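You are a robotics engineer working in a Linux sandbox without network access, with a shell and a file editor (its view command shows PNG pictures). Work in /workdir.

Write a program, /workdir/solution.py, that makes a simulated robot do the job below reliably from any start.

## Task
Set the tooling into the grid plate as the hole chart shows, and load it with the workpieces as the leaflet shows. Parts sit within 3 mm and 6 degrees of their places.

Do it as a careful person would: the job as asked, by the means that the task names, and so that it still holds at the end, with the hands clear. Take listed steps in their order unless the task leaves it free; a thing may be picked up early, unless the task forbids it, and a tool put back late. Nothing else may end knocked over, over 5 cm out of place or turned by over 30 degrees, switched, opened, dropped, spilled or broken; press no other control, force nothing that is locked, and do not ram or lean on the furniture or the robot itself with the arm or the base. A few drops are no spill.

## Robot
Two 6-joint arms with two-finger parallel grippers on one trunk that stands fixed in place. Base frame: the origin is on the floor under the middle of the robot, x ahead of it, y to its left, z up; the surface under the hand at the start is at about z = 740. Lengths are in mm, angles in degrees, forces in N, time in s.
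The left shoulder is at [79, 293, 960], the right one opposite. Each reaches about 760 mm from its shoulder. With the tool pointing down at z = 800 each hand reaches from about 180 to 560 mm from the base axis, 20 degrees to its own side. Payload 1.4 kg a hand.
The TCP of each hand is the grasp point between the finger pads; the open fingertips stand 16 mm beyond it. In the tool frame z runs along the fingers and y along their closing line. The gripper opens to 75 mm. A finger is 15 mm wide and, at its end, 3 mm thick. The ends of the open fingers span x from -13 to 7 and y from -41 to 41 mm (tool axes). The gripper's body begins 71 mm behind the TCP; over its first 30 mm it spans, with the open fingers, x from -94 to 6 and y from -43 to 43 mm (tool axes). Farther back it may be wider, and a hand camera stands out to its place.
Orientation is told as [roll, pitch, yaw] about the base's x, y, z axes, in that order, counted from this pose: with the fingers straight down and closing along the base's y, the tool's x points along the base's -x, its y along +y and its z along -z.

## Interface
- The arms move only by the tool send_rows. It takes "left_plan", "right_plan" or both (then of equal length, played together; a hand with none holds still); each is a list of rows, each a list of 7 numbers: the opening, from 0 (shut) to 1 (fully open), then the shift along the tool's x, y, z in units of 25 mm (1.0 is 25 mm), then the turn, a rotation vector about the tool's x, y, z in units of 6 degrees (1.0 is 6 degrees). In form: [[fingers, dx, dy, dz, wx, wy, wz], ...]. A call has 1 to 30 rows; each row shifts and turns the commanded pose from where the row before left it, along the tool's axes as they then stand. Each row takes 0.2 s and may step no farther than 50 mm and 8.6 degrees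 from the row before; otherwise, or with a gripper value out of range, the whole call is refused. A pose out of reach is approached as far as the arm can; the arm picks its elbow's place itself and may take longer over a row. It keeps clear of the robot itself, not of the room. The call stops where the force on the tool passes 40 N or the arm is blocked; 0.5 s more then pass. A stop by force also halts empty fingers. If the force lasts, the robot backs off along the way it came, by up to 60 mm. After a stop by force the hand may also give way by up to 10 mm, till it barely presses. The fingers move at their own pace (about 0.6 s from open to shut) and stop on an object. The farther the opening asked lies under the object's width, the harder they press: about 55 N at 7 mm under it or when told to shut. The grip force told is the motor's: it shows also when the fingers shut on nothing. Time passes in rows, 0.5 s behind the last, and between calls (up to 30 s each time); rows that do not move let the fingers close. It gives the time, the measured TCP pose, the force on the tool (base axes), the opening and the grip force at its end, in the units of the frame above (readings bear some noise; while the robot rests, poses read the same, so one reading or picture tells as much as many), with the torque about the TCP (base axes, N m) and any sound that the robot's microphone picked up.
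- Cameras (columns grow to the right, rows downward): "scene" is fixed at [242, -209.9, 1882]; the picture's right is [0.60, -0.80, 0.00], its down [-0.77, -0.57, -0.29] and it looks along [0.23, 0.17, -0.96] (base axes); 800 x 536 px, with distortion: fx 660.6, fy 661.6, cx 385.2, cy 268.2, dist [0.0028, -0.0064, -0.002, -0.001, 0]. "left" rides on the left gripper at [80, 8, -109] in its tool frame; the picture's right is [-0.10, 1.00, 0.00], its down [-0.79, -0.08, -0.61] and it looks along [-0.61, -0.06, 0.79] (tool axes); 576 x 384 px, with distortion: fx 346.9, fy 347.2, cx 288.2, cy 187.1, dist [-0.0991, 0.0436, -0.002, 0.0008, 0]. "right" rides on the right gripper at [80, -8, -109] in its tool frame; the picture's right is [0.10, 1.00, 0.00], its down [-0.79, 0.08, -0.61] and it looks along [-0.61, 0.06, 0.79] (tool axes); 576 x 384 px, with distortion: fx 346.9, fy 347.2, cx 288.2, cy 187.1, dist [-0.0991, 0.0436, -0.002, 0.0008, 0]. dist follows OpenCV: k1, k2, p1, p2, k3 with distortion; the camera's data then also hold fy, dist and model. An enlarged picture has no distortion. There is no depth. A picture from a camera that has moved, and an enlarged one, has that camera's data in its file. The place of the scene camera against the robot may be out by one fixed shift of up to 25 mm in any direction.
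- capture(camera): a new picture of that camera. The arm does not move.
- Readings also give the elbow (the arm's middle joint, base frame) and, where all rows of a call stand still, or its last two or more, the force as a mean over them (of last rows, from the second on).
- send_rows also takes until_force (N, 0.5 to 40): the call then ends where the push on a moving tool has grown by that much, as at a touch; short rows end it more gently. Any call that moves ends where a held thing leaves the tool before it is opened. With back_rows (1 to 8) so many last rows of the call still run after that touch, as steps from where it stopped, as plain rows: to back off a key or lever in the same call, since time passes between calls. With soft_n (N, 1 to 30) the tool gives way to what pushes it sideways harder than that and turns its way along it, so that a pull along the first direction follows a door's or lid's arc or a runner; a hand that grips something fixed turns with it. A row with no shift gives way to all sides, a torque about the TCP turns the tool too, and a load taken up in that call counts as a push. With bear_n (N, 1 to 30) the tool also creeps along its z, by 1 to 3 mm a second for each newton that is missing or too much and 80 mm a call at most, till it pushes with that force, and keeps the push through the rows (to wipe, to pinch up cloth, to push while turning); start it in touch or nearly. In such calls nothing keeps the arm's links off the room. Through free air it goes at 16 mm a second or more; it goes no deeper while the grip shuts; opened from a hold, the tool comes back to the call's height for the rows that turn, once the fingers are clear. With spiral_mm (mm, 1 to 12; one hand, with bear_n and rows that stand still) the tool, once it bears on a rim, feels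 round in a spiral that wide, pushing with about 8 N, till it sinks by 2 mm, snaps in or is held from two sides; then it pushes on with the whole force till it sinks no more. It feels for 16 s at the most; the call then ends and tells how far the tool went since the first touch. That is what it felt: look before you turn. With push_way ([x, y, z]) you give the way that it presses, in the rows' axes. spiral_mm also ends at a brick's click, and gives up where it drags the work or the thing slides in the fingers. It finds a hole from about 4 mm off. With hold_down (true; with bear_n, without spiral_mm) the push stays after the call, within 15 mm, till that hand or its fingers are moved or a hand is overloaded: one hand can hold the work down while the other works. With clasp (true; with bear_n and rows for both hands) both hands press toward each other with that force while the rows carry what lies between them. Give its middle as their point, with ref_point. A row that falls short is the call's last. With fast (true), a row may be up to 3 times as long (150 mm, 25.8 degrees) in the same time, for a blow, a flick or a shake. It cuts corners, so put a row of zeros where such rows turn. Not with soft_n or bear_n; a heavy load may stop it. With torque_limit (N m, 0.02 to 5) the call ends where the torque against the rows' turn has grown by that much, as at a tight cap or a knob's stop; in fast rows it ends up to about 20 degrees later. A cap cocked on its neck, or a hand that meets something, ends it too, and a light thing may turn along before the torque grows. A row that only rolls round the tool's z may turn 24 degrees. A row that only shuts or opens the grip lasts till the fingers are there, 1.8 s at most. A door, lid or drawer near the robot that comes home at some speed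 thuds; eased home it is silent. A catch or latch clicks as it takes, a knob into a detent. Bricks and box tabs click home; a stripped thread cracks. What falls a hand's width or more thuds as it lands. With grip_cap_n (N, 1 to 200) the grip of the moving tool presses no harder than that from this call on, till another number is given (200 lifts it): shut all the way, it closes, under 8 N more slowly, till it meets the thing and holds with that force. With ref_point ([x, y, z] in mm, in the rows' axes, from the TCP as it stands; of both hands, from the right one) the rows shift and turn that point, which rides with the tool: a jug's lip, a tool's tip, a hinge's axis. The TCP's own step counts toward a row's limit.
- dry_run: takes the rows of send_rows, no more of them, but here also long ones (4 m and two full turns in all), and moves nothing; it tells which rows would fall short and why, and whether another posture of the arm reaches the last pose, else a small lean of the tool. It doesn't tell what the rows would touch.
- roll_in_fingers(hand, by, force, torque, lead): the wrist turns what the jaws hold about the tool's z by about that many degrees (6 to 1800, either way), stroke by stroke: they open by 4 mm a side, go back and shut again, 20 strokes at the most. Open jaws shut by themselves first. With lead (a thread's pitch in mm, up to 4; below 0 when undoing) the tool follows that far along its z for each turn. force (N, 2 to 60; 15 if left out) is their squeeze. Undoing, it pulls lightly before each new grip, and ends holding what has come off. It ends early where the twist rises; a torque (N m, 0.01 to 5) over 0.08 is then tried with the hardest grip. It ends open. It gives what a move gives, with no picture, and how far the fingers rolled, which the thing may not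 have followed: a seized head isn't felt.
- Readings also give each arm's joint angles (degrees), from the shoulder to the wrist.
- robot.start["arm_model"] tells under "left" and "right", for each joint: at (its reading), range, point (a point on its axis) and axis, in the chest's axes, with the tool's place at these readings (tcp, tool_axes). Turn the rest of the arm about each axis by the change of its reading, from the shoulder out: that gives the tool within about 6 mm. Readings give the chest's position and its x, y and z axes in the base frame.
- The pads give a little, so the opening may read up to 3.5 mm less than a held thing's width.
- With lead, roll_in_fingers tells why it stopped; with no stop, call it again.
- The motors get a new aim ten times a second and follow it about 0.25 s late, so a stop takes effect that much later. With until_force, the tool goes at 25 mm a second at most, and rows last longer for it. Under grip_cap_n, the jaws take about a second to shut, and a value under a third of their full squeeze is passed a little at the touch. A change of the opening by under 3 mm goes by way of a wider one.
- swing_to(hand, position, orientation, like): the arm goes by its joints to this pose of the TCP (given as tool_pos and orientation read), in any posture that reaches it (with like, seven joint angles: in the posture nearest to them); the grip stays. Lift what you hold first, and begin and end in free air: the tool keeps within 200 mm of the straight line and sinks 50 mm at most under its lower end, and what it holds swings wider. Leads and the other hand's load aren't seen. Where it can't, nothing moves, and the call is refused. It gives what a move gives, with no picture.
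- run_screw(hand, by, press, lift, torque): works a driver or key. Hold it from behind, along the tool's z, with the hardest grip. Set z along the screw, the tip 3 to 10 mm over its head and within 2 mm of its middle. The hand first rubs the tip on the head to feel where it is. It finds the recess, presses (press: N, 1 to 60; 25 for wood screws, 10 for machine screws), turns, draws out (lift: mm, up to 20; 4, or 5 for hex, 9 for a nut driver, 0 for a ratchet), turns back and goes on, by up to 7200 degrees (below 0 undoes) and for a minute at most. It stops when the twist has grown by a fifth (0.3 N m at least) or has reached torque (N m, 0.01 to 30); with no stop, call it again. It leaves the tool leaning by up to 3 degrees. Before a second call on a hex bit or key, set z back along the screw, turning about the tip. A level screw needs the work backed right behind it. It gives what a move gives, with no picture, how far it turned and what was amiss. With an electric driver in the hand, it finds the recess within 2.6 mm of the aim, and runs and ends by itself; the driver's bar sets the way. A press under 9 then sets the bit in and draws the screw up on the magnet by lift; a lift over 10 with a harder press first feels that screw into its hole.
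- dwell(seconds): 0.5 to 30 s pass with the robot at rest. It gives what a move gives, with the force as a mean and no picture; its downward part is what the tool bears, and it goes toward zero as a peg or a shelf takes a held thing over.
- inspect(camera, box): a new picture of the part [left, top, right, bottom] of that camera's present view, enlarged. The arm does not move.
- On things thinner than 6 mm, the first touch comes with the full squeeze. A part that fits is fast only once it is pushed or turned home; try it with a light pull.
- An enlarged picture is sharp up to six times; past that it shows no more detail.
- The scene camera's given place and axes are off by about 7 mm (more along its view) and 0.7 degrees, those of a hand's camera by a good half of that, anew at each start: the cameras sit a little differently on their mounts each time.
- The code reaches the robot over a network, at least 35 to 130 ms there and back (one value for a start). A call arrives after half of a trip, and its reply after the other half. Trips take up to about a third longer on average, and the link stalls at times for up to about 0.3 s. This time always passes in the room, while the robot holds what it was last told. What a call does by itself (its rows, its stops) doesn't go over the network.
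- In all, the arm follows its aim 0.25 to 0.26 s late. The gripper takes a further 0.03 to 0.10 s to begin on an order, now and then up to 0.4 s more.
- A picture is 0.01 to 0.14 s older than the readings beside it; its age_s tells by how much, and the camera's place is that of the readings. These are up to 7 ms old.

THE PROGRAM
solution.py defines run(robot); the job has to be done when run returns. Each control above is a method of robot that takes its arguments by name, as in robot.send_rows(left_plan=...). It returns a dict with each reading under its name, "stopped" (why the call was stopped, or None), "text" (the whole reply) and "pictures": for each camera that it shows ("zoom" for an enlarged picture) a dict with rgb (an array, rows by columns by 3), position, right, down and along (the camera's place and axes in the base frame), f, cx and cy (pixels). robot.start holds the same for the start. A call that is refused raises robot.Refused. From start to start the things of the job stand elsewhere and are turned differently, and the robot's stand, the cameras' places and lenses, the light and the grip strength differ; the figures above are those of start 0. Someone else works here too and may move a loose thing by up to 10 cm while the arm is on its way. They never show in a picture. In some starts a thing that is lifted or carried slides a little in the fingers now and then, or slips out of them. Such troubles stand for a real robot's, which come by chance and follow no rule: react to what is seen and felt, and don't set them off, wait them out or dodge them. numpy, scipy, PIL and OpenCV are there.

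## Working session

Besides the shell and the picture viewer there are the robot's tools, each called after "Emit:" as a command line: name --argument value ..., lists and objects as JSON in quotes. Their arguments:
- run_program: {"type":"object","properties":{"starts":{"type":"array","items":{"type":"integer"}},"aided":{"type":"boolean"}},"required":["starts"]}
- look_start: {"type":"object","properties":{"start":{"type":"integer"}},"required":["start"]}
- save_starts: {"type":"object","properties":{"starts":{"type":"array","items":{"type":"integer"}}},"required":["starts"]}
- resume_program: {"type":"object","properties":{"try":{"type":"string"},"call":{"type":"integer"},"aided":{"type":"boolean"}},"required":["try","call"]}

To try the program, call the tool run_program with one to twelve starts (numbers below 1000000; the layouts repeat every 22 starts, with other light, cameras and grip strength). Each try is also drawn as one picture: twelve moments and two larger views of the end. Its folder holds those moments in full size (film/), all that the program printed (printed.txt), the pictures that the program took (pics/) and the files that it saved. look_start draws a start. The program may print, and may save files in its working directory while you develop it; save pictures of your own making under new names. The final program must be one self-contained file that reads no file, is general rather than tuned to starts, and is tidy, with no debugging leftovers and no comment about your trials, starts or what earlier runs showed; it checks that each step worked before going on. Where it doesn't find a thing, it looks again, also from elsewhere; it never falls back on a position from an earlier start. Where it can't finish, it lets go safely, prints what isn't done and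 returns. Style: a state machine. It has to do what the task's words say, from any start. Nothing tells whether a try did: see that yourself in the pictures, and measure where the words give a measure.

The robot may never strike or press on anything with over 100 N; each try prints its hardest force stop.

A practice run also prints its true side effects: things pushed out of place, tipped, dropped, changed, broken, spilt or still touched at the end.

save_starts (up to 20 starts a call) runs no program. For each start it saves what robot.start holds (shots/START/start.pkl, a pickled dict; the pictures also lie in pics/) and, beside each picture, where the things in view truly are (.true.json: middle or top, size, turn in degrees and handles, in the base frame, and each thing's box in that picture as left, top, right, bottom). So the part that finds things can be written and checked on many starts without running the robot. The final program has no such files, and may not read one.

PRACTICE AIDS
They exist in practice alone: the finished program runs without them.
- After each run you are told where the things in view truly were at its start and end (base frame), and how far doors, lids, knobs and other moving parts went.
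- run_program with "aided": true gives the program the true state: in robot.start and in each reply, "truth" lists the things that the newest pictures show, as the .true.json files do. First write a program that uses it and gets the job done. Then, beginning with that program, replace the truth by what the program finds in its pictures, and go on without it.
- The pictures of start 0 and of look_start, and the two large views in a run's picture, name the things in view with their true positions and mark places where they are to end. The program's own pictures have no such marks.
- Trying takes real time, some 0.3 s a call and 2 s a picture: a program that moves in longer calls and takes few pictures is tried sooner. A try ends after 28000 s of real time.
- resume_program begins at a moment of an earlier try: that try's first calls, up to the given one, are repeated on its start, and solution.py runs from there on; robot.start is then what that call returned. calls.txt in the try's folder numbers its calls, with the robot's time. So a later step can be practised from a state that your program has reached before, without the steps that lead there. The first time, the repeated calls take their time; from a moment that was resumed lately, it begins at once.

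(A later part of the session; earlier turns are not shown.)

```bash
cd /workdir && cat src/k_hand.py src/l_run.py
```

```text
from j_job import *  # dev
# -------------------------------------------------------------------- handling

NO_PUSH = np.zeros(3)

# By a kind's last word: its weight (N), how deep it sinks into its seat, how far it
# leans to catch the seat's rim and how far from the seat it first touches down.
SEATING = {"block": (2.8, PIN, 12, 5), "stud": (0.5, PIN, 12, 5), "mandrel": (0.6, PIN, 12, 5),
           "nest": (1.2, PIN, 12, 5), "shaft": (3.0, 0, 0, 0), "nameplate": (0.4, 7, 0, 2),
           "ring": (1.0, 12, 0, 2), "knob": (0.5, 7, 12, 5)}


class Hand:
    """Fine moves of an arm with one part, corrected by the arm's own camera.

    The first joint turns smoothly, so it sets the sideways position.  The others stick
    and slip, so along the arm's plane a part is dragged until its seat catches it.
    """

    def __init__(self, cell, arm, part):
        self.cell, self.arm, self.part = cell, arm, part
        self.weight, self.depth, self.lean, self.run_up = SEATING[part.kind.name.split()[-1]]
        self.point, self.correction, self.push = 9 * EZ, pose(), NO_PUSH
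        self.hold, self.width = None, 0.0

    @property
    def tool(self):
        return self.correction @ self.arm.tool

    @property
    def gripping(self):
        return self.arm.grip == 0 and -4.5 < self.arm.opening - self.width < 2.5

    def angles(self, T):
        return self.arm.model.angles(inverse(self.correction) @ T)

    def miss(self, T):
        return apply(T, self.point) - apply(self.tool, self.point)

    def sideways(self, q):
        return unit(self.arm.model.base[:3, :3] @ rz(q[0] + self.arm.model.zeros[0])[:, 1] * [1, 1, 0])

    def travel(self, T, way):
        """Go to a posture some way above a tool pose."""
        self.correction = pose()
        q = self.angles(shifted(T, way * HOVER + np.outer([22, 12, 0], EZ)))
        fine = (joint_room(q) > 2) & (q[:, 2] > -50) | [False, False, True]
        self.cell.park(self.cell.rig.other(self.arm))
        if self.hold is None:
            self.cell.go(self.arm, q[fine][0])
        else:
            self.cell.go(self.arm, q[fine][0], self.part, (self.part.kind.shape, self.hold))
        self.arm.anchor()

    def settle(self, T):
        """Shake the joints onto a pose, and learn the load from how far they stay under it."""
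        arm, q, self.push = self.arm, self.angles(T), NO_PUSH
        shake = np.outer(np.linspace(1.6, 0.6, 8) * (-1) ** np.arange(8), arm.FRICTION)
        arm.play([*arm.steps([q], 12), *(q + shake), q])
        per_newton = strain(q, EZ)
        REC.say("  settle", self.miss(T), "load %.1f %+.1f" % (arm.load, (q - arm.q) @ per_newton / (per_newton @ per_newton)))  # dev
        arm.load += np.clip(0.7 * (q - arm.q) @ per_newton / (per_newton @ per_newton), -1, 1)

    def glide(self, T, rows, push=NO_PUSH, shake=0.0, in_plane=True):
        """Move the point straight to where T has it, against the joints' friction and with a push (N)."""
        arm, tip = self.arm, pose(p=self.point)
        twist, side = difference(T @ tip, self.tool @ tip), self.sideways(arm.q)
        if in_plane:
            twist = np.concatenate([twist[:3] - side * (side @ twist[:3]), side * (side @ twist[3:])])
        path = np.array([nudged(self.tool @ tip, twist * share) for share in np.linspace(0, 1, rows)])
        q = self.angles(path @ inverse(tip)) - arm.slack
        q += np.clip((q[-1] - q[0]) / 0.25, -1, 1) * 0.8 * abs(arm.FRICTION)
        q += strain(q, np.linspace(self.push, push, rows) @ arm.model.base[:3, :3], self.point)
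        q += shake * np.outer((-1) ** np.arange(rows), arm.FRICTION)
        self.push = push
        arm.play([*arm.steps(q[:1]), *q[1:]])
        REC.say("  glide", np.array([np.cross(side, EZ), side, EZ]) @ -self.miss(T), difference(self.tool, T)[3:], arm.force)  # dev

    def relax(self):
        self.push, self.arm.load = NO_PUSH, 0.0
        self.arm.move(self.arm.q, speed=15.0)

    def sight(self, body, spread, points, margin):
        """Correct the tool's pose by a picture of a known body; tells whether that showed."""
        shape, T = body
        view = self.cell.rig.look(self.arm.side, points, margin)
        view.doubt = 0.02
        others = [other for other in self.cell.things(self.part) if other[0] is not shape]
        if self.hold is not None:
            others.append((self.part.kind.shape, self.arm.tool @ self.hold))
        fit = Fit(shape, T, spread, [view], others, (4, 2, 1))
        REC.say("  sight %.2f" % fit.support, difference(T, fit.T)[:3])  # dev
        if fit.support > 0.42:
            self.correction = T @ inverse(fit.T)
        return fit.support > 0.42

    def swivel(self, distance, onward):
        """Shift the point sideways with the first joint; onward if it last turned the same way."""
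        arm, q = self.arm, self.arm.commanded
        step = np.degrees(distance / norm(apply(arm.reading, self.point)[:2]))
        q[0] = q[0] + 0.8 * step if onward else arm.q[0] + np.sign(step) * arm.FRICTION[0] + step
        arm.play([(arm.commanded + q) / 2, q])

    def align(self, T, tolerance, *landmark):
        """Bring the point into the arm's plane through its place in T; tells whether the landmark showed."""
        last = 0.0
        for _ in range(6):
            seen = self.sight(*landmark)
            distance = self.miss(T) @ self.sideways(self.arm.q)
            REC.say("  align %.2f" % distance)  # dev
            if abs(distance) < tolerance or not seen and self.hold is None:
                break
            self.swivel(distance, distance * last > 0)
            last = distance
        return seen

    def align_on_plate(self, T):
        self.align(T, 0.5, self.cell.fixtures["plate"], spread_of(1, 1, 1, 0.15, 0.15, 0.15),
                   [*apply(T, self.point)[:2], PLATE_TOP - PIN], 28 + self.part.kind.shape.radius / 2)

    def reach_for(self, T, opening):
        """Hover over a grasp; tells whether the part is still seen there."""
        hover, (shape, place) = shifted(T, upward(T) * HOVER), self.part.body
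        self.arm.grip = opening
        self.travel(T, upward(T))
        self.settle(hover)
        return self.align(hover, 1.5, self.part.body, spread_of(1.5, 1.5, 1, 0.1, 0.1, 0.1),
                          apply(place, shape.corners), 14)

    def grip(self, T, grasp, width):
        """Sink onto a grasp and shut the fingers; tells whether they hold the part."""
        self.glide(T, 9, in_plane=False)
        for _ in range(2):
            if norm(self.miss(T) * [1, 1, 1.4]) > 2.2:
                self.glide(T, 4, shake=0.5, in_plane=False)
        self.width = width
        hold = shifted(inverse(grasp), self.miss(T) @ T[:3, :3] * [1, 0, 1])
        self.relax()
        self.arm.set_grip(0)
        REC.say("  opening %.1f of %.0f" % (self.arm.opening, width))  # dev
        self.hold = hold if self.gripping else None
        return self.gripping

    def lift(self, height):
        self.push, self.arm.load = NO_PUSH, self.weight
        self.glide(shifted(self.tool, height * EZ), 10, shake=0.7)

    def look_at_hold(self):
        """Measure how the part lies in the fingers; tells by how much (mm) that has changed."""
        arm, shape, before = self.arm, self.part.kind.shape, self.hold
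        view = self.cell.rig.look(arm.side, apply(arm.tool @ before, shape.corners), 12)
        view.doubt, axes = 0.05, np.kron(np.eye(2), arm.tool[:3, :3])
        spread, options = axes @ spread_of(2, 1, 2, 0.7, 4, 0.7) @ axes.T, []
        for size in np.linspace(0, 1, 40):
            guess = nudged(before, self.cell.random.normal(0, size, 6) * [6, 0, 6, 0, 20, 0])
            fit = Fit(shape, arm.tool @ guess, spread, [view], reaches=(4, 2, 1))
            hold = inverse(arm.tool) @ fit.T
            change = norm(apply(hold, shape.corners) - apply(before, shape.corners)).max()
            options.append((fit.support - 0.008 * change, change, hold))
        worth, change, self.hold = max(options, key=lambda option: option[0])
        REC.say("  hold %.2f (first %.2f)" % (worth, options[0][0]), difference(self.hold, before), "opening %.1f" % arm.opening)  # dev
        REC.note(tag="held", k=self.part.kind.name, T=arm.tool @ self.hold)  # dev
        return change

    def approaches(self, T):
        """The ways into the seat that leave room: (leading point, tool pose at the rim, run-up)."""
        kind, seated = self.part.kind, T @ self.hold
        side, bodies = self.sideways(self.angles(T)), self.cell.obstacles(self.part)
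        bottom = apply(seated, kind.shape.corners)[:, 2].min()
        tips = apply(seated, kind.pins) if len(kind.pins) else np.array([[*seated[:2, 3], bottom]])
        options = []
        for share, way in itertools.product((1, 0.7, 0.4, 0), (1, -1)):
            R, run_up = turn(-side * way * share * self.lean), np.cross(side, EZ) * way * self.run_up
            lead = tips[np.argmin(tips @ R[2])]
            rim = pose(R, lead + self.depth * EZ) @ shifted(T, -lead)
            q = self.angles(shifted(rim, np.outer([1.3, -0.4], run_up)))
            room = np.minimum(clearance(self.arm, q, self.width, bodies, 3), joint_room(q)).min()
            stretch = max(-50 - q[:, 2].min(), 0)
            options.append((3 - room + stretch / 4 - 2 * share - 0.35 * way, way, apply(inverse(T), lead), rim, run_up))
        options.sort(key=lambda option: option[0])
        reverse = next(option for option in options if option[1] != options[0][1])
        REC.say("  approach cost %.1f way %d, reverse %.1f" % (*options[0][:2], reverse[0]))  # dev
        return [option[2:] for option in (options[0], options[0], reverse) if option[0] < options[0][0] + 2.5]

    def insert(self, T, attempt):
        """Work the part into the seat where the tool has pose T; tells whether it went home."""
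        approaches = self.approaches(T)
        self.point, rim, run_up = approaches[attempt % len(approaches)]
        aside = self.sideways(self.arm.q) * (0, 0, 0, 1.3, -1.3)[attempt % 5]
        start = shifted(rim, run_up + aside + 8 * EZ)
        self.settle(start)
        self.align_on_plate(start)
        self.glide(shifted(rim, run_up), 5, -1.5 * EZ)
        self.glide(shifted(rim, -0.6 * run_up), 10, -4 * EZ - 0.4 * run_up)
        self.glide(shifted(T, (self.depth - 3) * EZ), 10, -5 * EZ, 1.0)
        for force in (5, 8, 11):
            self.glide(T, 8, -force * EZ, 1.0)
            rise = (self.tool @ self.hold - T @ self.hold)[2, 3]
            if not 1.2 < rise < self.depth - 1.5:
                break
        REC.say("  INSERT", self.part.kind.name, attempt, "rise %.1f" % rise, self.arm.q.round())  # dev
        if rise > 3:
            self.relax()
            self.lift(self.depth + 16 - rise)
        return rise <= 3

    def below(self):
        """The pose of the held part on the ground right under it."""
        T = self.tool @ self.hold
        return resting(self.part.kind.shape, T[:3, :3], [*T[:2, 3], self.cell.ground(T[:3, 3])])

    def set_down(self, T):
        """Lower the part until it touches the ground, about where the tool has pose T."""
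        self.point = self.hold[:3, 3]
        self.settle(shifted(T, 15 * EZ))
        if self.cell.ground(apply(T, self.point)) > 0:
            self.align_on_plate(shifted(T, 15 * EZ))
        self.glide(T, 8)
        self.glide(self.tool, 4, -(0.7 + self.weight / 2) * EZ)

    def release(self, opening):
        self.relax()
        self.hold, self.point = None, 9 * EZ
        self.arm.set_grip(opening)
        self.glide(shifted(self.tool, upward(self.tool) * HOVER), 8, in_plane=False)
from k_hand import *  # dev
# ------------------------------------------------------------ the state machine

State = enum.Enum("State", "FIND_PLATE CALIBRATE SURVEY CHOOSE EXAMINE SEARCH PLAN PICK CARRY PUT "
                           "VERIFY RECOVER FINAL_CHECK FINISH DONE")
PATIENCE = 14


class Job:
    """Each state is the method of its name, which returns the next state."""

    def __init__(self, robot):
        self.robot, self.cell, self.steps = robot, Cell(robot), leaflet()
        self.places = [place for step in self.steps for place in step]
        self.place = self.part = self.arm = self.hand = self.leg = self.target = None
        self.surveys = self.attempts = self.stops = self.checks = 0

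    def run(self):
        state = State.FIND_PLATE
        while state is not State.DONE:
            REC.state(self, state)  # dev
            if REC.t > 2000: break  # dev
            try:
                state = getattr(self, state.name.lower())()
            except (Stopped, self.robot.Refused):
                REC.say("STOP", [f.name for f in traceback.extract_tb(sys.exc_info()[2])[1:]], sys.exc_info()[1], self.arm and self.arm.q.round())  # dev
                self.stops += 1
                state = State.RECOVER if self.stops < 60 else State.FINISH if self.stops < 64 else State.DONE
        undone = [place.name for place in self.places if place.part is None]
        print("Not done: " + ", ".join(undone) if undone else "All parts are in place.")

    def loose(self, kind):
        placed = [place.part for place in self.places]
        return [part for part in self.cell.parts if part.kind is kind and part not in placed]

    def missing(self):
        """The kinds of the parts whose whereabouts aren't known."""
        wanted = collections.Counter(place.kind for place in self.places)
        return list((wanted - collections.Counter(part.kind for part in self.cell.parts)).elements())

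    def failed(self, state):
        self.part.failures += 1
        return state

    def measure(self, part, views):
        """Fit a part's pose anew to some views."""
        shape, others, fits = part.kind.shape, self.cell.things(part), []
        for size in np.arange(0, 3, 0.08):
            guess = nudged(part.T, self.cell.random.normal(0, size, 6) * [4, 4, 1.5, 5, 5, 8])
            fits += [Fit(shape, guess @ pose(rx(flip)), spread_of(4, 4, 4, 8, 8, 8), views, others,
                         (5 + size, 2.5, 1.2, 1.2)) for flip in (0, 180)]
            if size > 0.5 and max(fit.support for fit in fits) > SURE + 0.05:
                break
        fit = max(fits, key=lambda fit: fit.support + (0.02 * fit.T[2, 2] + sum(5 * knurl_lead(view, fit.T) for view in views)
                                                       if shape in KNOBS.values() else 0))
        REC.say("  measure", part.kind.name, "%.2f/%.2f" % tuple(max(f.support for f in fits[k::2]) for k in (0, 1)), fit.T[:3, 3], fit.T[:3, 3] - part.T[:3, 3], "tilt %.0f" % angle_between(fit.T[:3, 2], EZ), len(views))  # dev
        REC.note(tag="measured", k=part.kind.name, T=fit.T, views=len(views))  # dev
        part.support = fit.support
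        if fit.support > 0.3:
            part.T = shifted(fit.T, max(-apply(fit.T, shape.corners)[:, 2].min(), 0) * EZ)

    def look_for_missing(self, points):
        """Search above some points of the table; doubtful finds get a close look."""
        cell = self.cell
        finder = Finder(cell, cell.survey(points[cell.random.permutation(len(points))[:700]]))
        if not cell.tints:
            finder.find_fixtures()
        for part in finder.find(self.missing(), points):
            REC.say("  found", part.kind.name, part.T[:3, 3].round(), "%.2f" % part.support)  # dev
            if part.kind in self.missing():
                if part.support < SURE:
                    self.measure(part, cell.close_views(cell.nearest_arm(part.T[:3, 3]), part))
                if part.support > SURE - 0.02 * self.surveys:
                    cell.parts.append(part)

    def find_plate(self):
        for arm in self.cell.arms:
            arm.move(arm.parked)
        return State.CALIBRATE if self.cell.find_plate() else State.FINISH

    def calibrate(self):
        return State.SURVEY if all(map(self.cell.calibrate, self.cell.arms)) else State.FINISH

    def survey(self):
        self.look_for_missing(self.cell.table_points(4))
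        self.surveys += 1
        return State.SURVEY if self.missing() and self.surveys < 2 else State.CHOOSE

    def choose(self):
        """Take the next place of the leaflet, and the part that is easiest to bring there."""
        lacking = {place.kind.name for place in self.places if place.part is None}
        for step in self.steps:
            places = [place for place in step
                      if place.part is None and place.tries < PATIENCE and place.base not in lacking]
            if places:
                break
        else:
            return State.FINAL_CHECK if self.checks < 3 else State.FINISH
        self.place, options = min(places, key=lambda place: place.tries // 4), []
        for part in self.loose(self.place.kind):
            cost, legs = plan(self.cell, part, self.place.T, 0)
            in_the_way = norm((part.T - self.place.T)[:2, 3]) < part.kind.shape.radius
            options.append((min(cost, 20) + 4 * part.failures - 100 * in_the_way, part,
                            legs[0][0] if legs else self.cell.nearest_arm(part.T[:3, 3])))
        if not options:
            self.place.tries += 5
            return State.SURVEY
        _, self.part, self.arm = min(options, key=lambda option: option[0])
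        return State.EXAMINE

    def examine(self):
        self.place.tries += 1
        if self.place.tries > PATIENCE:
            return State.CHOOSE
        self.measure(self.part, self.cell.close_views(self.arm, self.part))
        if self.part.support < SURE - 0.015 * (1 + self.place.tries):
            return self.failed(State.SEARCH)
        if self.place.holds(self.part.T):
            self.place.fill(self.part)
            return State.CHOOSE
        return State.PLAN

    def search(self):
        """Look for a part around the spot where it was last known to be."""
        self.cell.parts.remove(self.part)
        points = self.cell.table_points(4)
        self.look_for_missing(points[norm(points[:, :2] - self.part.T[:2, 3]) < 115 + self.part.kind.shape.radius])
        return State.CHOOSE

    def plan(self):
        for effort, bearable in enumerate((8, 16, 24, np.inf)):
            cost, legs = plan(self.cell, self.part, self.place.T, effort)
            if cost < bearable:
                self.leg, self.arm = legs[0], legs[0][0]
                REC.say("  plan %.1f" % cost, [(a.side, s1.T[:3, 3].round(), a.model.angles(s0.choice(a, g)[0]).round(), a.model.angles(s1.choice(a, g)[0]).round()) for a, g, s0, s1 in legs])  # dev
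                return State.PICK
        self.place.tries += 3
        return self.failed(State.CHOOSE)

    def pick(self):
        (arm, grasp, source, _), kind = self.leg, self.part.kind
        tool, opening = source.choice(arm, grasp)
        self.hand, self.attempts = Hand(self.cell, arm, self.part), 0
        if not self.hand.reach_for(tool, opening) and self.part.failures % 2 == 0:
            return self.failed(State.EXAMINE)
        if not self.hand.grip(tool, kind.grasps[grasp], kind.widths[grasp]):
            self.hand.release(opening)
            return self.failed(State.EXAMINE)
        self.hand.lift(HOVER)
        return State.CARRY

    def carry(self):
        """Take the part to where the plan has it go or, if the hold doesn't allow that, to the mat."""
        hand = self.hand
        if not hand.gripping:
            return State.RECOVER
        hand.look_at_hold()
        wanted = self.leg[3] if self.attempts < 6 else None
        self.target = destination(self.cell, self.arm, self.part, self.part.kind.held_as(hand.hold, hand.width), wanted)
        REC.say("  target", self.target.T[:3, 3].round(), self.target.seat, "%.1f" % self.target.costs.min())  # dev
        hand.travel(self.target.choice(self.arm, 0)[0], EZ)
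        return State.PUT

    def put(self):
        hand, (tool, opening) = self.hand, self.target.choice(self.arm, 0)
        if not hand.gripping:
            return State.RECOVER
        self.attempts += 1
        if hand.look_at_hold() > 4 and self.attempts < 9:
            return State.CARRY
        goal = self.part.kind.nearest_twin(self.target.T, tool @ hand.hold)
        if not (self.target.seat and hand.depth):
            hand.set_down(goal @ inverse(hand.hold))
        elif not hand.insert(goal @ inverse(hand.hold), self.attempts - 1):
            return State.PUT if self.attempts < 6 else self.failed(State.CARRY)
        self.part.T = goal
        hand.release(opening)
        return State.VERIFY if self.place.holds(self.part.T) else State.EXAMINE

    def verify(self):
        """Check from where the hand let go that the part sits in its place."""
        view = self.cell.rig.look(self.arm.side, apply(self.part.T, self.part.kind.shape.corners), 20)
        if not self.place.shown_by(self.cell, self.part, [self.cell.register(view)]):
            return State.EXAMINE
        self.place.fill(self.part)
        return State.CHOOSE

    def recover(self):
        """Get clear after a move was stopped or a part was lost."""
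        hand = self.hand
        for arm in self.cell.arms:
            arm.anchor()
        if hand is None:
            return State.CHOOSE if self.surveys else State.CALIBRATE if self.cell.fixtures else State.FIND_PLATE
        if hand.hold is None:
            if hand.tool[2, 3] < 70:
                hand.release(max(hand.arm.grip, hand.width + 11))
            return self.failed(State.CHOOSE)
        self.attempts += 2
        if hand.gripping and self.attempts < 13:
            hand.lift(np.clip(90 - hand.tool[2, 3], 2, HOVER))
            return State.CARRY
        self.part.T = hand.below()
        if hand.gripping:
            hand.glide(self.part.T @ inverse(hand.hold), 20)
        hand.release(hand.width + 11)
        return self.failed(State.SEARCH)

    def final_check(self):
        """Look at the plate again; a part that bears another is shown by that one."""
        cell, arm = self.cell, self.cell.nearest_arm(PLATE.middle)
        quarters = [slab(80, 110, 25, 50, at=at) for at in itertools.product((-40, 45), (-60, 60))]
        views = [cell.register(cell.rig.look(arm.side, quarter, 12))
                 for _ in cell.vantages(arm, HOLES + 30 * EZ, (300, 380), 3) for quarter in quarters]
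        bases = {place.base for place in self.places if place.part}
        doubtful = [place for place in self.places
                    if place.part and place.kind.name not in bases and not place.shown_by(cell, place.part, views)]
        for place in doubtful:
            place.part = None
        self.checks += 1
        return State.CHOOSE if doubtful else State.FINISH

    def finish(self):
        hand = self.hand
        if hand and hand.hold is not None:
            hand.glide(hand.below() @ inverse(hand.hold), 20)
            hand.release(hand.width + 11)
        for arm in self.cell.arms:
            self.cell.park(arm)
        return State.DONE


def run(robot):
    robot = Rec(robot)  # dev
    Job(robot).run()
```

```bash
cd /workdir && cat dev/rec.py dev/v.py dev/sumlog.py dev/lg.sh dev/build.sh dev/sub.py; ls runs | tail -30; df -h /workdir | tail -1
```

```text
import sys,pickle,time,traceback
np.set_printoptions(precision=2,suppress=True,linewidth=200)
class Rec:
    def __init__(s,robot):
        global REC;REC=s;s.tag='';s.txt=open('log.txt','w')
        s.r=robot;s.start=robot.start;s.Refused=robot.Refused;s.f=open('log.pkl','wb');s.n=0;s.truth=robot.start.get('truth');s.t=0;s.put('start',{},robot.start)
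    def put(s,name,kw,r,dt=0):
        s.truth=r.get('truth',s.truth);s.t=r.get('time_s',s.t);s.last=r
        r=dict(r);r['pictures']={c:{k:v for k,v in p.items() if k!='rgb'} for c,p in r.get('pictures',{}).items()}
        pickle.dump((s.n,name,kw,r,dt),s.f);s.f.flush();s.n+=1
    def note(s,**kw):
        pickle.dump((s.n-1,'note',kw,{},0),s.f);s.f.flush()
    def say(s,*a):
        print(*a,file=s.txt,flush=True)
    def state(s,job,st):
        import resource
        s.tag=st.name;s.say('%s call %d t=%.0f cpu=%.0f mem=%d'%(st.name,s.n-1,s.t,time.process_time(),resource.getrusage(0).ru_maxrss/1024),job.place.name if job.place else '')
        c=job.cell
        if st.name in('CHOOSE','PLAN','SEARCH','SURVEY'):
            s.note(tag='world',state=st.name,m={a.side:dict(a.model.__dict__) for a in c.arms},fx={n:T for n,(_,T) in c.fixtures.items()},parts=[(p.kind.name,p.T,p.failures) for p in c.parts],greys=c.greys,tints=c.tints,mat=c.mat,
              filled=[c.parts.index(p.part) if p.part else None for p in job.places],place=job.places.index(job.place) if job.place else None,part=c.parts.index(job.part) if job.part in c.parts else None,
              arms={a.side:(a.aim,a.grip,a.load,a.q,a.slack) for a in c.arms},scene=c.rig.scene_camera)
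    def __getattr__(s,name):
        def f(**kw):
            t=time.time();r=getattr(s.r,name)(**kw);s.put(name,kw,r,time.time()-t);return r
        return f
"""v.py run tag kindsubstr [from] [count] : montage of the views behind notes"""
import sys;sys.path.insert(0,'/workdir/dev')
from ld import *
from l_run import *
import glob,time
REC.say=lambda *a:None
def events(run):
    L=base.load(run);V=[];last=None;world=None
    for e in L:
        if e[1]=='inspect': last=e
        if e[1]=='note':
            n=e[2]
            if 'view' in n: V.append((last,n))
            elif n.get('tag')=='world': world=n
            elif n.get('tag') in('measured','held','shown'): yield e[0],n,V[len(V)-n.get('views',1):],world
def mk(run,x):
    last,n=x;v=View(base.pic(run,last),last[2]['camera'],n['view']);v.note=n;v.n=last[0];v.truth=last[3].get('truth')
    if n.get('tool') is not None: v.own_hand=fingers_at(n['tool'],n['op']+.6)
    return v
def crop(v,shape,T,size=300,pad=1.25,draw=True):
    c=v.project(T[:3,3]);r=shape.radius*pad*v.f/v.depth(T[:3,3]);s=size/2/r
    w=copy.copy(v);w.rgb=cv2.warpAffine(v.rgb,np.array([[s,0,size/2-s*c[0]],[0,s,size/2-s*c[1]]]),(size,size),flags=cv2.INTER_CUBIC);w.f=v.f*s;w.middle=(v.middle-c)*s+size/2
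    return overlay(w,[(shape,T)] if draw else [])
def cell_at(run,w,c=None):
    c=c or bare_cell(run)
    for a in c.arms: a.model.__dict__.update(w['m'][a.side]);a.aim,a.grip,a.load,a.q,a.slack=w['arms'][a.side];a.reading=forward(a.q)
    S=dict(zip(w['fx'],(PLATE,TOOL_TRAY,WORK_TRAY,CARD,CARD)));c.fixtures={n:(S[n],T) for n,T in w['fx'].items()}
    c.parts=[Part(KINDS[k],T,.7) for k,T,f in w['parts']];c.greys,c.tints,c.mat=w['greys'],w['tints'],w['mat'];return c
def bare_cell(run):
    class Rb: start=dict(pickle.load(open(run+'/log.pkl','rb'))[3]);Refused=KeyError
    return Cell(Rb)
if __name__=='__main__':
    ims=[];lab=[];draw='-n' not in sys.argv
    for a in sys.argv[1:]:
        if a=='-n': continue
        r,tag,k,*rest=a.split(':');frm,cnt=[int(x) for x in rest]+[0,99][len(rest):];run='runs/'+r.replace('_','_start')
        for n,note,V,_ in events(run):
            if n>=frm and note['tag'].startswith(tag) and k in note['k']+'$' and cnt>0:
                cnt-=1
                for x in V[:3]: v=mk(run,x);ims.append(crop(v,KINDS[note['k']].shape,note['T'],draw=draw));lab.append('%s %d'%(note['tag'][0],v.n))
    mont(ims[:24],6 if len(ims)>12 else 4,(240,240) if len(ims)>12 else None,labels=lab)
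import sys,re,glob
for run in sorted(sum((glob.glob('runs/'+a+'*' if '_' not in a else 'runs/'+a) for a in sys.argv[1:]),[])):
    out=[];cur='';last=''
    for l in open(run+'/log.txt'):
        w=l.split()
        if re.match(r'[A-Z_]+ call',l):
            last=l
            if w[0]=='CHOOSE': out.append(cur);cur=''
            elif w[0]=='EXAMINE' and not cur: cur=(w[6][:3] if w[7]=='at' else w[6][:2]+w[7][0])+'@'+w[2]+':E'
            else: cur+={'EXAMINE':'E','PLAN':'','PICK':'p','CARRY':'c','PUT':'u','VERIFY':'v','SEARCH':'[S]','SURVEY':'[SV]','RECOVER':'[R]','FINAL_CHECK':'[F]'}.get(w[0],'')
    out.append(cur);print(run[5:],*last.split()[:1],*last.split()[3:6],' '.join(o for o in out if not o.endswith(':Epcuv')))
#!/bin/bash
# lg.sh 019_12 from to [grep -v pattern]
awk -v a=$2 -v b=$3 '/^[A-Z_]+ call/{n=$3} n>=a&&n<=b' /workdir/runs/${1/_/_start}/log.txt | grep -Ev "${4:-^zzz}" | sed -E 's/ cpu=[0-9]+ mem=[0-9]+//;s/array//g;s/\., */ /g;s/\.\]/]/g;s/ +/ /g;s/\[ /[/g' | cut -c1-260
#!/bin/bash
# usage: [FINAL=1] build.sh file...   (concatenate; '# dev' imports always dropped, other '# dev' lines only if FINAL)
cd /workdir; pat='^from .*  # dev$'; [ -n "$FINAL" ] && pat='  # dev$'
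for f in "$@"; do grep -v "$pat" $f; echo; echo; done | head -n -2 > solution.py; python -m py_compile solution.py
def sub(f,a,b):
    f='/workdir/src/'+f if '/' not in f else f
    s=open(f).read();assert s.count(a)==1,(f,a,s.count(a));open(f,'w').write(s.replace(a,b))
016_start55
016_start57
016_start61
016_start62
016_start63
016_start65
017_start46
017_start49
017_start53
017_start54
017_start56
017_start58
017_start59
017_start60
017_start64
018_start10
018_start12
019_start1
019_start10
019_start12
019_start5
020_start66
020_start69
020_start72
020_start73
020_start74
020_start75
020_start77
020_start79
020_start83
/dev/vda        252G  4.4G   77G   6% /
```

```bash
cd /workdir && cat dev/gl.py dev/p1.py dev/ld.py; python dev/sumlog.py 020 | cut -c1-220
```

```text
import re,glob,sys,numpy as np
np.set_printoptions(precision=1,suppress=True,linewidth=200)
num=lambda s:[float(x) for x in re.findall(r'-?\d+\.?\d*',s)]
R=[]
for f in sum((glob.glob('runs/%s*/log.txt'%a) for a in sys.argv[1:]),[]):
    st=None
    for l in open(f):
        if re.match('[A-Z_]+ call',l):
            st=l.split()[0];G=[];name=' '.join(l.split()[6:8]);call=l.split()[2]
            if int(call)>1200: break
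        if l.startswith('  plan'): q=num(l)[4:10];cost=num(l)[0]
        if st=='PICK' and 'glide' in l: G.append(num(l)[:3])
        if st=='PICK' and 'opening' in l: R.append((q,G[0],G[-1],len(G),name,f[5:-8],call,num(l)))
q=np.array([r[0] for r in R]);g0=np.array([r[1] for r in R]);g1=np.array([r[2] for r in R]);n=np.array([r[3] for r in R])
for a,b in((-90,-40),(-40,-25),(-25,0),(0,30),(30,90)):
    m=(q[:,2]>=a)&(q[:,2]<b)
    if m.any(): print(a,b,m.sum(),'first',g0[m].mean(0),g0[m].std(0),'last',g1[m].mean(0),g1[m].std(0),n[m].mean().round(1))
for r in R:
    if np.linalg.norm(r[1])>5.5 or np.linalg.norm(r[2])>3.2: print(*[np.array(x) for x in r[:3]],*r[3:])
import sys,glob,time,pickle;sys.path.insert(0,'/workdir/dev')
from ld import *
from j_job import *
lim=float(sys.argv[1])
for st in sys.argv[2:]:
    run=glob.glob('runs/01[5-7]_start'+st)[0];c=cell_of(run);fx,P=pickle.load(open('/tmp/found%s.pkl'%st,'rb'))
    c.fixtures={n:(c.fixtures[n][0],T) for n,T in fx.items()};c.mat=slab(680,1240,0,0,at=(-40,0));steps=leaflet();want=[p.kind for s in steps for p in s];t=time.time();out=[];summ=''
    for n,T in P:
        if KINDS[n] in want:
            want.remove(KINDS[n]);k=KINDS[n]
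            if T[2,2]<-.5: T=T@pose(rx(180))
            c.parts.append(Part(k,shifted(T,EZ*max(0,-apply(T,k.shape.corners)[:,2].min())),.7))
    for s in steps:
        for pl in s:
            C=[p for p in c.parts if p.kind is pl.kind and not p.failures]
            if not C: summ+=' ?';continue
            for th in (0,1,2):
                R=[(L[0],i,L[1]) for i,p in enumerate(C) if (L:=plan(c,p,pl.T,th))[1]]
                if R and min(R)[0]<8+8*th: break
            if not R: p=C[0];out+=['  FAIL %s %s tilt %d r %s'%(p.kind.name,p.T[:3,3].round(),angle_between(p.T[:3,2],EZ),[round(norm(p.T[:2,3]-a.model.base[:2,3])) for a in c.arms])];summ+=' X';S=Station(p.kind,p.T,c.arms,askew=True);n0=np.isfinite(S.options).sum(1);S.check(c.obstacles(p));out+=['   options %s -> %s'%(n0,np.isfinite(S.options).sum(1))]
            else:
                cost,i,L=min(R);p=C[i];summ+=' %s%d'%(''.join(l[0].side[0] for l in L)+'*'*int(L[0][2].choice(*L[0][:2])[1]>p.kind.widths[L[0][1]]+11.5),cost)
                Q=[[a.model.angles(s_.choice(a,g)[0]) for s_ in (s0,s1)] for a,g,s0,s1 in L]
                if np.min(np.array(Q)[...,2])<lim: out+=['  %s %s cost %.1f q3 %s'%(p.kind.name,p.T[:3,3].round(),cost,np.array(Q)[...,2].round().ravel())]
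            p.T=pl.T;p.failures=1
    print(st,'%3.0fs'%(time.time()-t),summ);print(*out,sep='\n',end='\n'*bool(out),flush=True)
import sys;sys.path.insert(0,'/workdir/dev');sys.path.insert(0,'/workdir/src')
import base,pickle
from c_view import *
def views(run,tags=None):
    L=base.load(run);out=[];last=None
    for e in L:
        if e[1]=='inspect': last=e
        if e[1]=='note' and 'view' in e[2] and (tags is None or e[2].get('tag') in tags):
            v=View(base.pic(run,last),last[2]['camera'],shifted(e[2]['view'],(PLATE_TOP-15)*EZ*('009_' in run)));v.note=e[2];v.n=last[0];out.append(v)
    return out
def mont(ims,cols,size=None,out='/tmp/m.png',labels=None):
    size=size or ims[0].shape[1::-1]
    ims=[cv2.resize(np.ascontiguousarray(i),size,interpolation=cv2.INTER_AREA) for i in ims]
    for k,i in enumerate(ims): cv2.putText(i,str(labels[k] if labels else k),(2,14),0,.5,(255,255,0),1)
    while len(ims)%cols: ims.append(0*ims[0])
    cv2.imwrite(out,np.vstack([np.hstack(ims[i:i+cols]) for i in range(0,len(ims),cols)])[...,::-1])
def rect(v,o,u,w,ur,wr,sc,tick=5,gam=.7):
    a=np.arange(ur[0],ur[1],1/sc);z=np.arange(wr[1],wr[0],-1/sc)
    P=np.array(o,float)+a[None,:,None]*u+z[:,None,None]*w
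    px=v.project(P).astype(np.float32)
    im=cv2.remap(v.rgb,px[...,0],px[...,1],cv2.INTER_CUBIC)
    im=(255*(im/255.)**gam).astype(np.uint8);s=max(1,tick//5)
    for k in range(wr[0]//s*s,wr[1],s):
        y=int(round((wr[1]-k)*sc));cv2.line(im,(0,y),(12 if k%tick==0 else 5,y),(255,0,0),1)
        if k%tick==0: cv2.putText(im,str(k),(14,y+4),0,.4,(255,0,0),1)
    for k in range(ur[0]//s*s,ur[1],s):
        x=int(round((k-ur[0])*sc));cv2.line(im,(x,0),(x,12 if k%tick==0 else 5),(255,0,0),1)
        if k%tick==0: cv2.putText(im,str(k),(x-8,24),0,.4,(255,0,0),1)
    return im
from d_fit import *
np.set_printoptions(precision=2,suppress=True,linewidth=200)
def shape_of(name):
    w=name.split()
    return {'vee':VEE,'support':STUD,'ring':MANDREL,'knob':NEST,'stepped':SHAFT,'blank':NAMEPLATE}.get(w[0]) or (RINGS if 'ring' in name else KNOBS)[w[0]]
def overlay(v,bodies,sc=1,gam=.7,shift=(0,0),im=None,col=(255,0,255),others=(),flip=True):
    if im is None: im=cv2.resize((255*(v.rgb/255.)**gam).astype(np.uint8),None,fx=sc,fy=sc,interpolation=cv2.INTER_CUBIC)
    for s,T in bodies:
        p,o,b=s.outline(apply(inverse(T),v.eye),1000);P=apply(T,p);h=hidden_by(list(others),P,v.eye)|(v.depth(P)<5)
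        for (x,y),bb in zip((v.project(P[~h])+shift+.5)*sc-.5,b[~h]):
            if abs(x)<1e4 and abs(y)<1e4: cv2.circle(im,(int(x*8),int(y*8)),8,col if bb else (255,255,0),-1,cv2.LINE_AA,3)
    return im[::-1,::-1].copy() if flip and v.camera!='scene' else im
def show(f,sc=1):
    return [overlay(e.view,[(f.shape,f.T)],sc,shift=f.shifts[e.view]/e.grain) for e in f.edges]
def views(run,tags=None):
    L=base.load(run);out=[];last=None
    for e in L:
        if e[1]=='inspect': last=e
        if e[1]=='note' and 'view' in e[2] and (tags is None or e[2].get('tag') in tags):
            v=View(base.pic(run,last),last[2]['camera'],e[2]['view']);v.note=n=e[2];v.n=last[0];out.append(v)
            if n.get('tool') is not None: v.own_hand=fingers_at(n['tool'],n['op']+.6)
    return out
import builtins
class _R:
    tag='';t=0;n=0
    def note(s,**k): pass
builtins.REC=_R()
def cell_of(run,cls=None):
    import h_cell
    L=base.load(run);st=dict(L[0][3])
    class Rb: start=st;Refused=KeyError
    c=(cls or h_cell.Cell)(Rb);m=next(e[2]['m'] for e in L if e[1]=='note' and e[2].get('tag')=='models')
    for a in c.arms: a.model.__dict__.update(m[a.side]);a.q=a.parked.copy();a.aim=a.reading=forward(a.q)
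    S=h_cell.standing
    c.fixtures={"plate":S(PLATE),"tool tray":S(TOOL_TRAY,0,272),"work tray":S(WORK_TRAY,0,-272),"chart":S(CARD,115,230),"leaflet":S(CARD,115,-230)}
    C=views(run,('',))
    for cam in('left','right'): c.greys[cam]=np.median([plate_colour(v) for v in C if v.camera==cam][4:],0)
    c.truth=st.get('truth');c.log=L;return c
LUT=np.array([[255,0,0],[255,128,0],[200,200,0],[0,0,255],[0,255,0],[0,0,0],[255,255,255],[90,130,100],[150,150,170],[110,60,110]],np.uint8)
020_start66 FINISH t=1206 cpu=113 mem=246 [SV] veb@184:Epc[R][S] veb@234:EpcuEpcuv knn@474:Epcuuuv sha@523:Ep[R][S] nam@599:Epcucuv [F]
020_start69 FINISH t=1185 cpu=89 mem=248 [SV] veb@152:EpcuEpcuv veb@217:EpcuEpcuv man@440:EpcuEpcuv brr@655:EpE[S] [F]
020_start72 FINISH t=1247 cpu=111 mem=259 [SV] veb@190:EpcuEpcuv man@425:EpcuEpcuv brr@612:EpE[S] blk@732:EpE[S] [F]
020_start73 FINISH t=1063 cpu=85 mem=253 [SV] veb@186:EpcuEpcuv sha@457:EpcuvEpcuv [F]
020_start74 FINISH t=1422 cpu=270 mem=270 [SV] veb@153:Epcucuv veb@189:EpcuEpcuv stu@341:EpE[S] stu@394:E stu@398:E stu@402:E man@406:EpE[S] man@440:EpcuEpcuv man@500:EpcuEpcuv knn@563:EpcuEpcuv sha@627:EpcuEpcuv [F]
020_start75 FINISH t=1562 cpu=330 mem=318 [SV] veb@204:EpE[S] veb@250:E veb@256:E veb@260:E stu@324:EpcuEpcuv stu@385:E stu@390:E stu@394:E stu@398:E man@429:EpcuEpcuv knn@482:EpcuuvE[S] knn@567:EpcucuvE[S] ork@807:EpE[S
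020_start77 FINISH t=1209 cpu=102 mem=266 [SV] veb@157:E[S] veb@226:EpcuEpcuv grk@643:E[S] grk@683:EpcuEpcuv [F]
020_start79 FINISH t=1519 cpu=244 mem=305 [SV] stu@279:EpcuEpcuv stu@329:Epc[R][S] stu@380:E stu@384:EpE[S] [SV] [SV] sha@744:EpE[S] [F]
020_start83 FINISH t=1521 cpu=198 mem=263 [SV] stu@223:Epcu[R]cuv man@364:EpcuE[S] man@419:EpcuEpcuv [SV] [SV] sha@725:E sha@729:EpcuEpcuv nam@794:EpcuvE [F]
```

```bash
cd /workdir && dev/lg.sh 020_75 482 560 'glide|sight|align' ; echo ------; dev/lg.sh 020_75 567 640 'glide|sight|align'
```

```text
CHOOSE call 482 t=902 mandrel at F5
EXAMINE call 482 t=902 knob nest at F2-J2
 measure knob nest 0.79/0.38 [-75.79 146.16 12.05] [-1.54 -0.74 1.3 ] tilt 33 2
PLAN call 487 t=918 knob nest at F2-J2
 plan 7.2 [('right', ([-50 -62 24]), ([36 62 -29 -52 13 -41]), ([16 55 -22 -38 7 73]))]
PICK call 487 t=918 knob nest at F2-J2
 settle [2.52 3.94 6.47] load 0.0 +0.7
 opening 39.4 of 38
CARRY call 497 t=949 knob nest at F2-J2
 hold 0.45 (first 0.42) [-0.11 2.02 2.34 -0.95 0.38 -1.12] opening 39.4
 target [-50. -62. 24] True 0.2
PUT call 500 t=954 knob nest at F2-J2
 hold 0.48 (first 0.46) [-0.69 0.04 -0.33 -0.76 -1.4 0.14] opening 39.0
 approach cost -2.4 way 1, reverse -1.0
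 settle [-0.12 1.36 3.35] load 1.2 +0.2
 INSERT knob nest 0 rise 3.1 [17. 54. -21. -38. 5. 69]
PUT call 511 t=975 knob nest at F2-J2
 hold 0.50 (first 0.47) [0.08 -0.15 -1.62 -1.24 -1.2 0.34] opening 39.0
 approach cost -2.4 way 1, reverse -1.0
 settle [-0.02 0.69 0.43] load 1.2 -0.5
 INSERT knob nest 1 rise 2.9 [17. 53. -19. -40. 4. 69]
VERIFY call 531 t=1001 knob nest at F2-J2
 shown knob nest at F2-J2 0.43 [-0.68 -5.27 4.96 -0.71 -1.9 -3.32]
EXAMINE call 532 t=1001 knob nest at F2-J2
 measure knob nest 0.44/0.31 [-51.4 -62.28 25.17] [-1.4 0.22 1.17] tilt 2 2
SEARCH call 536 t=1006 knob nest at F2-J2
 found knob nest [-52. -67. 33] 0.79
------
CHOOSE call 567 t=1035 knob nest at F2-J2
EXAMINE call 567 t=1035 knob nest at F2-J2
 measure knob nest 0.82/0.39 [-52.59 -67.36 33.35] [-0.45 -0.17 0.41] tilt 32 2
PLAN call 572 t=1049 knob nest at F2-J2
 plan 5.7 [('right', ([-50 -62 24]), ([1 66 -28 -31 39 -92]), ([2 58 -11 -52 38 -93]))]
PICK call 572 t=1049 knob nest at F2-J2
 settle [2.04 -0.32 1.29] load 0.0 +0.2
 opening 39.4 of 38
CARRY call 580 t=1071 knob nest at F2-J2
 hold 0.52 (first 0.51) [0.38 1.07 -0.47 0.29 -1.17 0.3 ] opening 39.4
 target [-50. -62. 24] True 1.1
PUT call 583 t=1074 knob nest at F2-J2
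 hold 0.53 (first 0.47) [-2.27 2.13 2.74 0.45 -2.03 0.05] opening 39.4
CARRY call 584 t=1074 knob nest at F2-J2
 hold 0.59 (first 0.58) [0.14 0.05 -0.24 0.25 -0.07 0.18] opening 39.4
 target [-50. -62. 24] True 0.6
PUT call 587 t=1077 knob nest at F2-J2
 hold 0.56 (first 0.55) [-0.13 -0.24 0.25 0.45 0.04 0.25] opening 39.4
 approach cost -2.4 way 1, reverse -1.6
 settle [0.48 -1.26 0.48] load 1.2 -0.2
 INSERT knob nest 1 rise 1.9 [1. 56. -5. -58. 43. -95]
VERIFY call 603 t=1100 knob nest at F2-J2
 shown knob nest at F2-J2 0.52 [-1.86 -0.75 3.96 -0.27 -0.66 -2.66]
EXAMINE call 604 t=1100 knob nest at F2-J2
 measure knob nest 0.45/0.44 [-54.1 -62.01 27.28] [-4.1 0.49 3.28] tilt 9 2
SEARCH call 608 t=1107 knob nest at F2-J2
 found knob nest [-53. -65. 33] 0.65
```

```bash
cd /workdir && python dev/v.py 020_75:measured:nest:480:1 020_75:held:nest:480:3 020_75:shown:nest:480:1 020_75:measured:nest:530:2 020_75:held:nest:570:2 020_75:shown:nest:590:1  020_75:measured:nest:604:1; dev/lg.sh 020_75 500 511
```

```text
PUT call 500 t=954 knob nest at F2-J2
 hold 0.48 (first 0.46) [-0.69 0.04 -0.33 -0.76 -1.4 0.14] opening 39.0
 approach cost -2.4 way 1, reverse -1.0
 settle [-0.12 1.36 3.35] load 1.2 +0.2
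 sight 0.85 [-0.91 -0.48 0.01]
 align 0.19
 glide [-4.02 -0.31 -3.38] [-0.48 0.65 0.01] [-2.2 -0.5 1.6]
 glide [-7.72 -0.35 -4.1 ] [-0.63 1.12 0.01] [-0.8 0.2 4.2]
 glide [-11.97 -1.62 -0.85] [-0.82 1.63 -0.36] [-7.3 -1.1 2.3]
 glide [-11.08 -1.88 5.22] [-1.01 2.08 -1.08] [-5. -1.4 6.9]
 glide [-11.17 -2.03 3.95] [-0.9 1.51 -1.85] [3.6 1.8 11.6]
 glide [-10.84 -1.86 3.82] [-1.01 1.93 -2.44] [3.6 1.8 12.6]
 INSERT knob nest 0 rise 3.1 [17. 54. -21. -38. 5. 69]
 glide [3.24 -1.15 4.83] [-0. -0.92 -0.16] [-0.6 -0.2 -1.9]
PUT call 511 t=975 knob nest at F2-J2
 hold 0.50 (first 0.47) [0.08 -0.15 -1.62 -1.24 -1.2 0.34] opening 39.0
 approach cost -2.4 way 1, reverse -1.0
 settle [-0.02 0.69 0.43] load 1.2 -0.5
 sight 0.83 [-1.05 -0.17 -0.08]
 align -1.08
 sight 0.81 [-0.99 0.18 0.07]
 align -1.11
 sight 0.79 [-1.1 -0. 0.1]
 align -0.87
 sight 0.79 [-1.16 0.16 0.12]
 align -0.82
 sight 0.83 [-1.18 0.62 0.22]
 align -0.42
 glide [-4.84 0.37 -2.9 ] [-0.37 0.73 -0.11] [1.2 -0.2 3.8]
 glide [-4.64 0.36 -2.99] [-0.37 0.75 -0.11] [4.8 0.9 3.6]
 glide [-10.05 -0.46 -0.03] [-0.71 1.6 -0.31] [0.6 0.1 2.9]
 glide [-9.93 -1.4 6.07] [-1. 1.63 -0.77] [-1.5 0.2 8.8]
 glide [-9.48 -1.46 5.42] [-1.05 1.69 -1.3 ] [3.5 2. 12.2]
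 glide [-10.21 -1.36 3.55] [-1. 1.63 -1.79] [-0.6 1.1 15.2]
 INSERT knob nest 1 rise 2.9 [17. 53. -19. -40. 4. 69]
 glide [0.44 0.44 -3.25] [-0.12 0.25 0.04] [1.2 0.1 -2.2]
```

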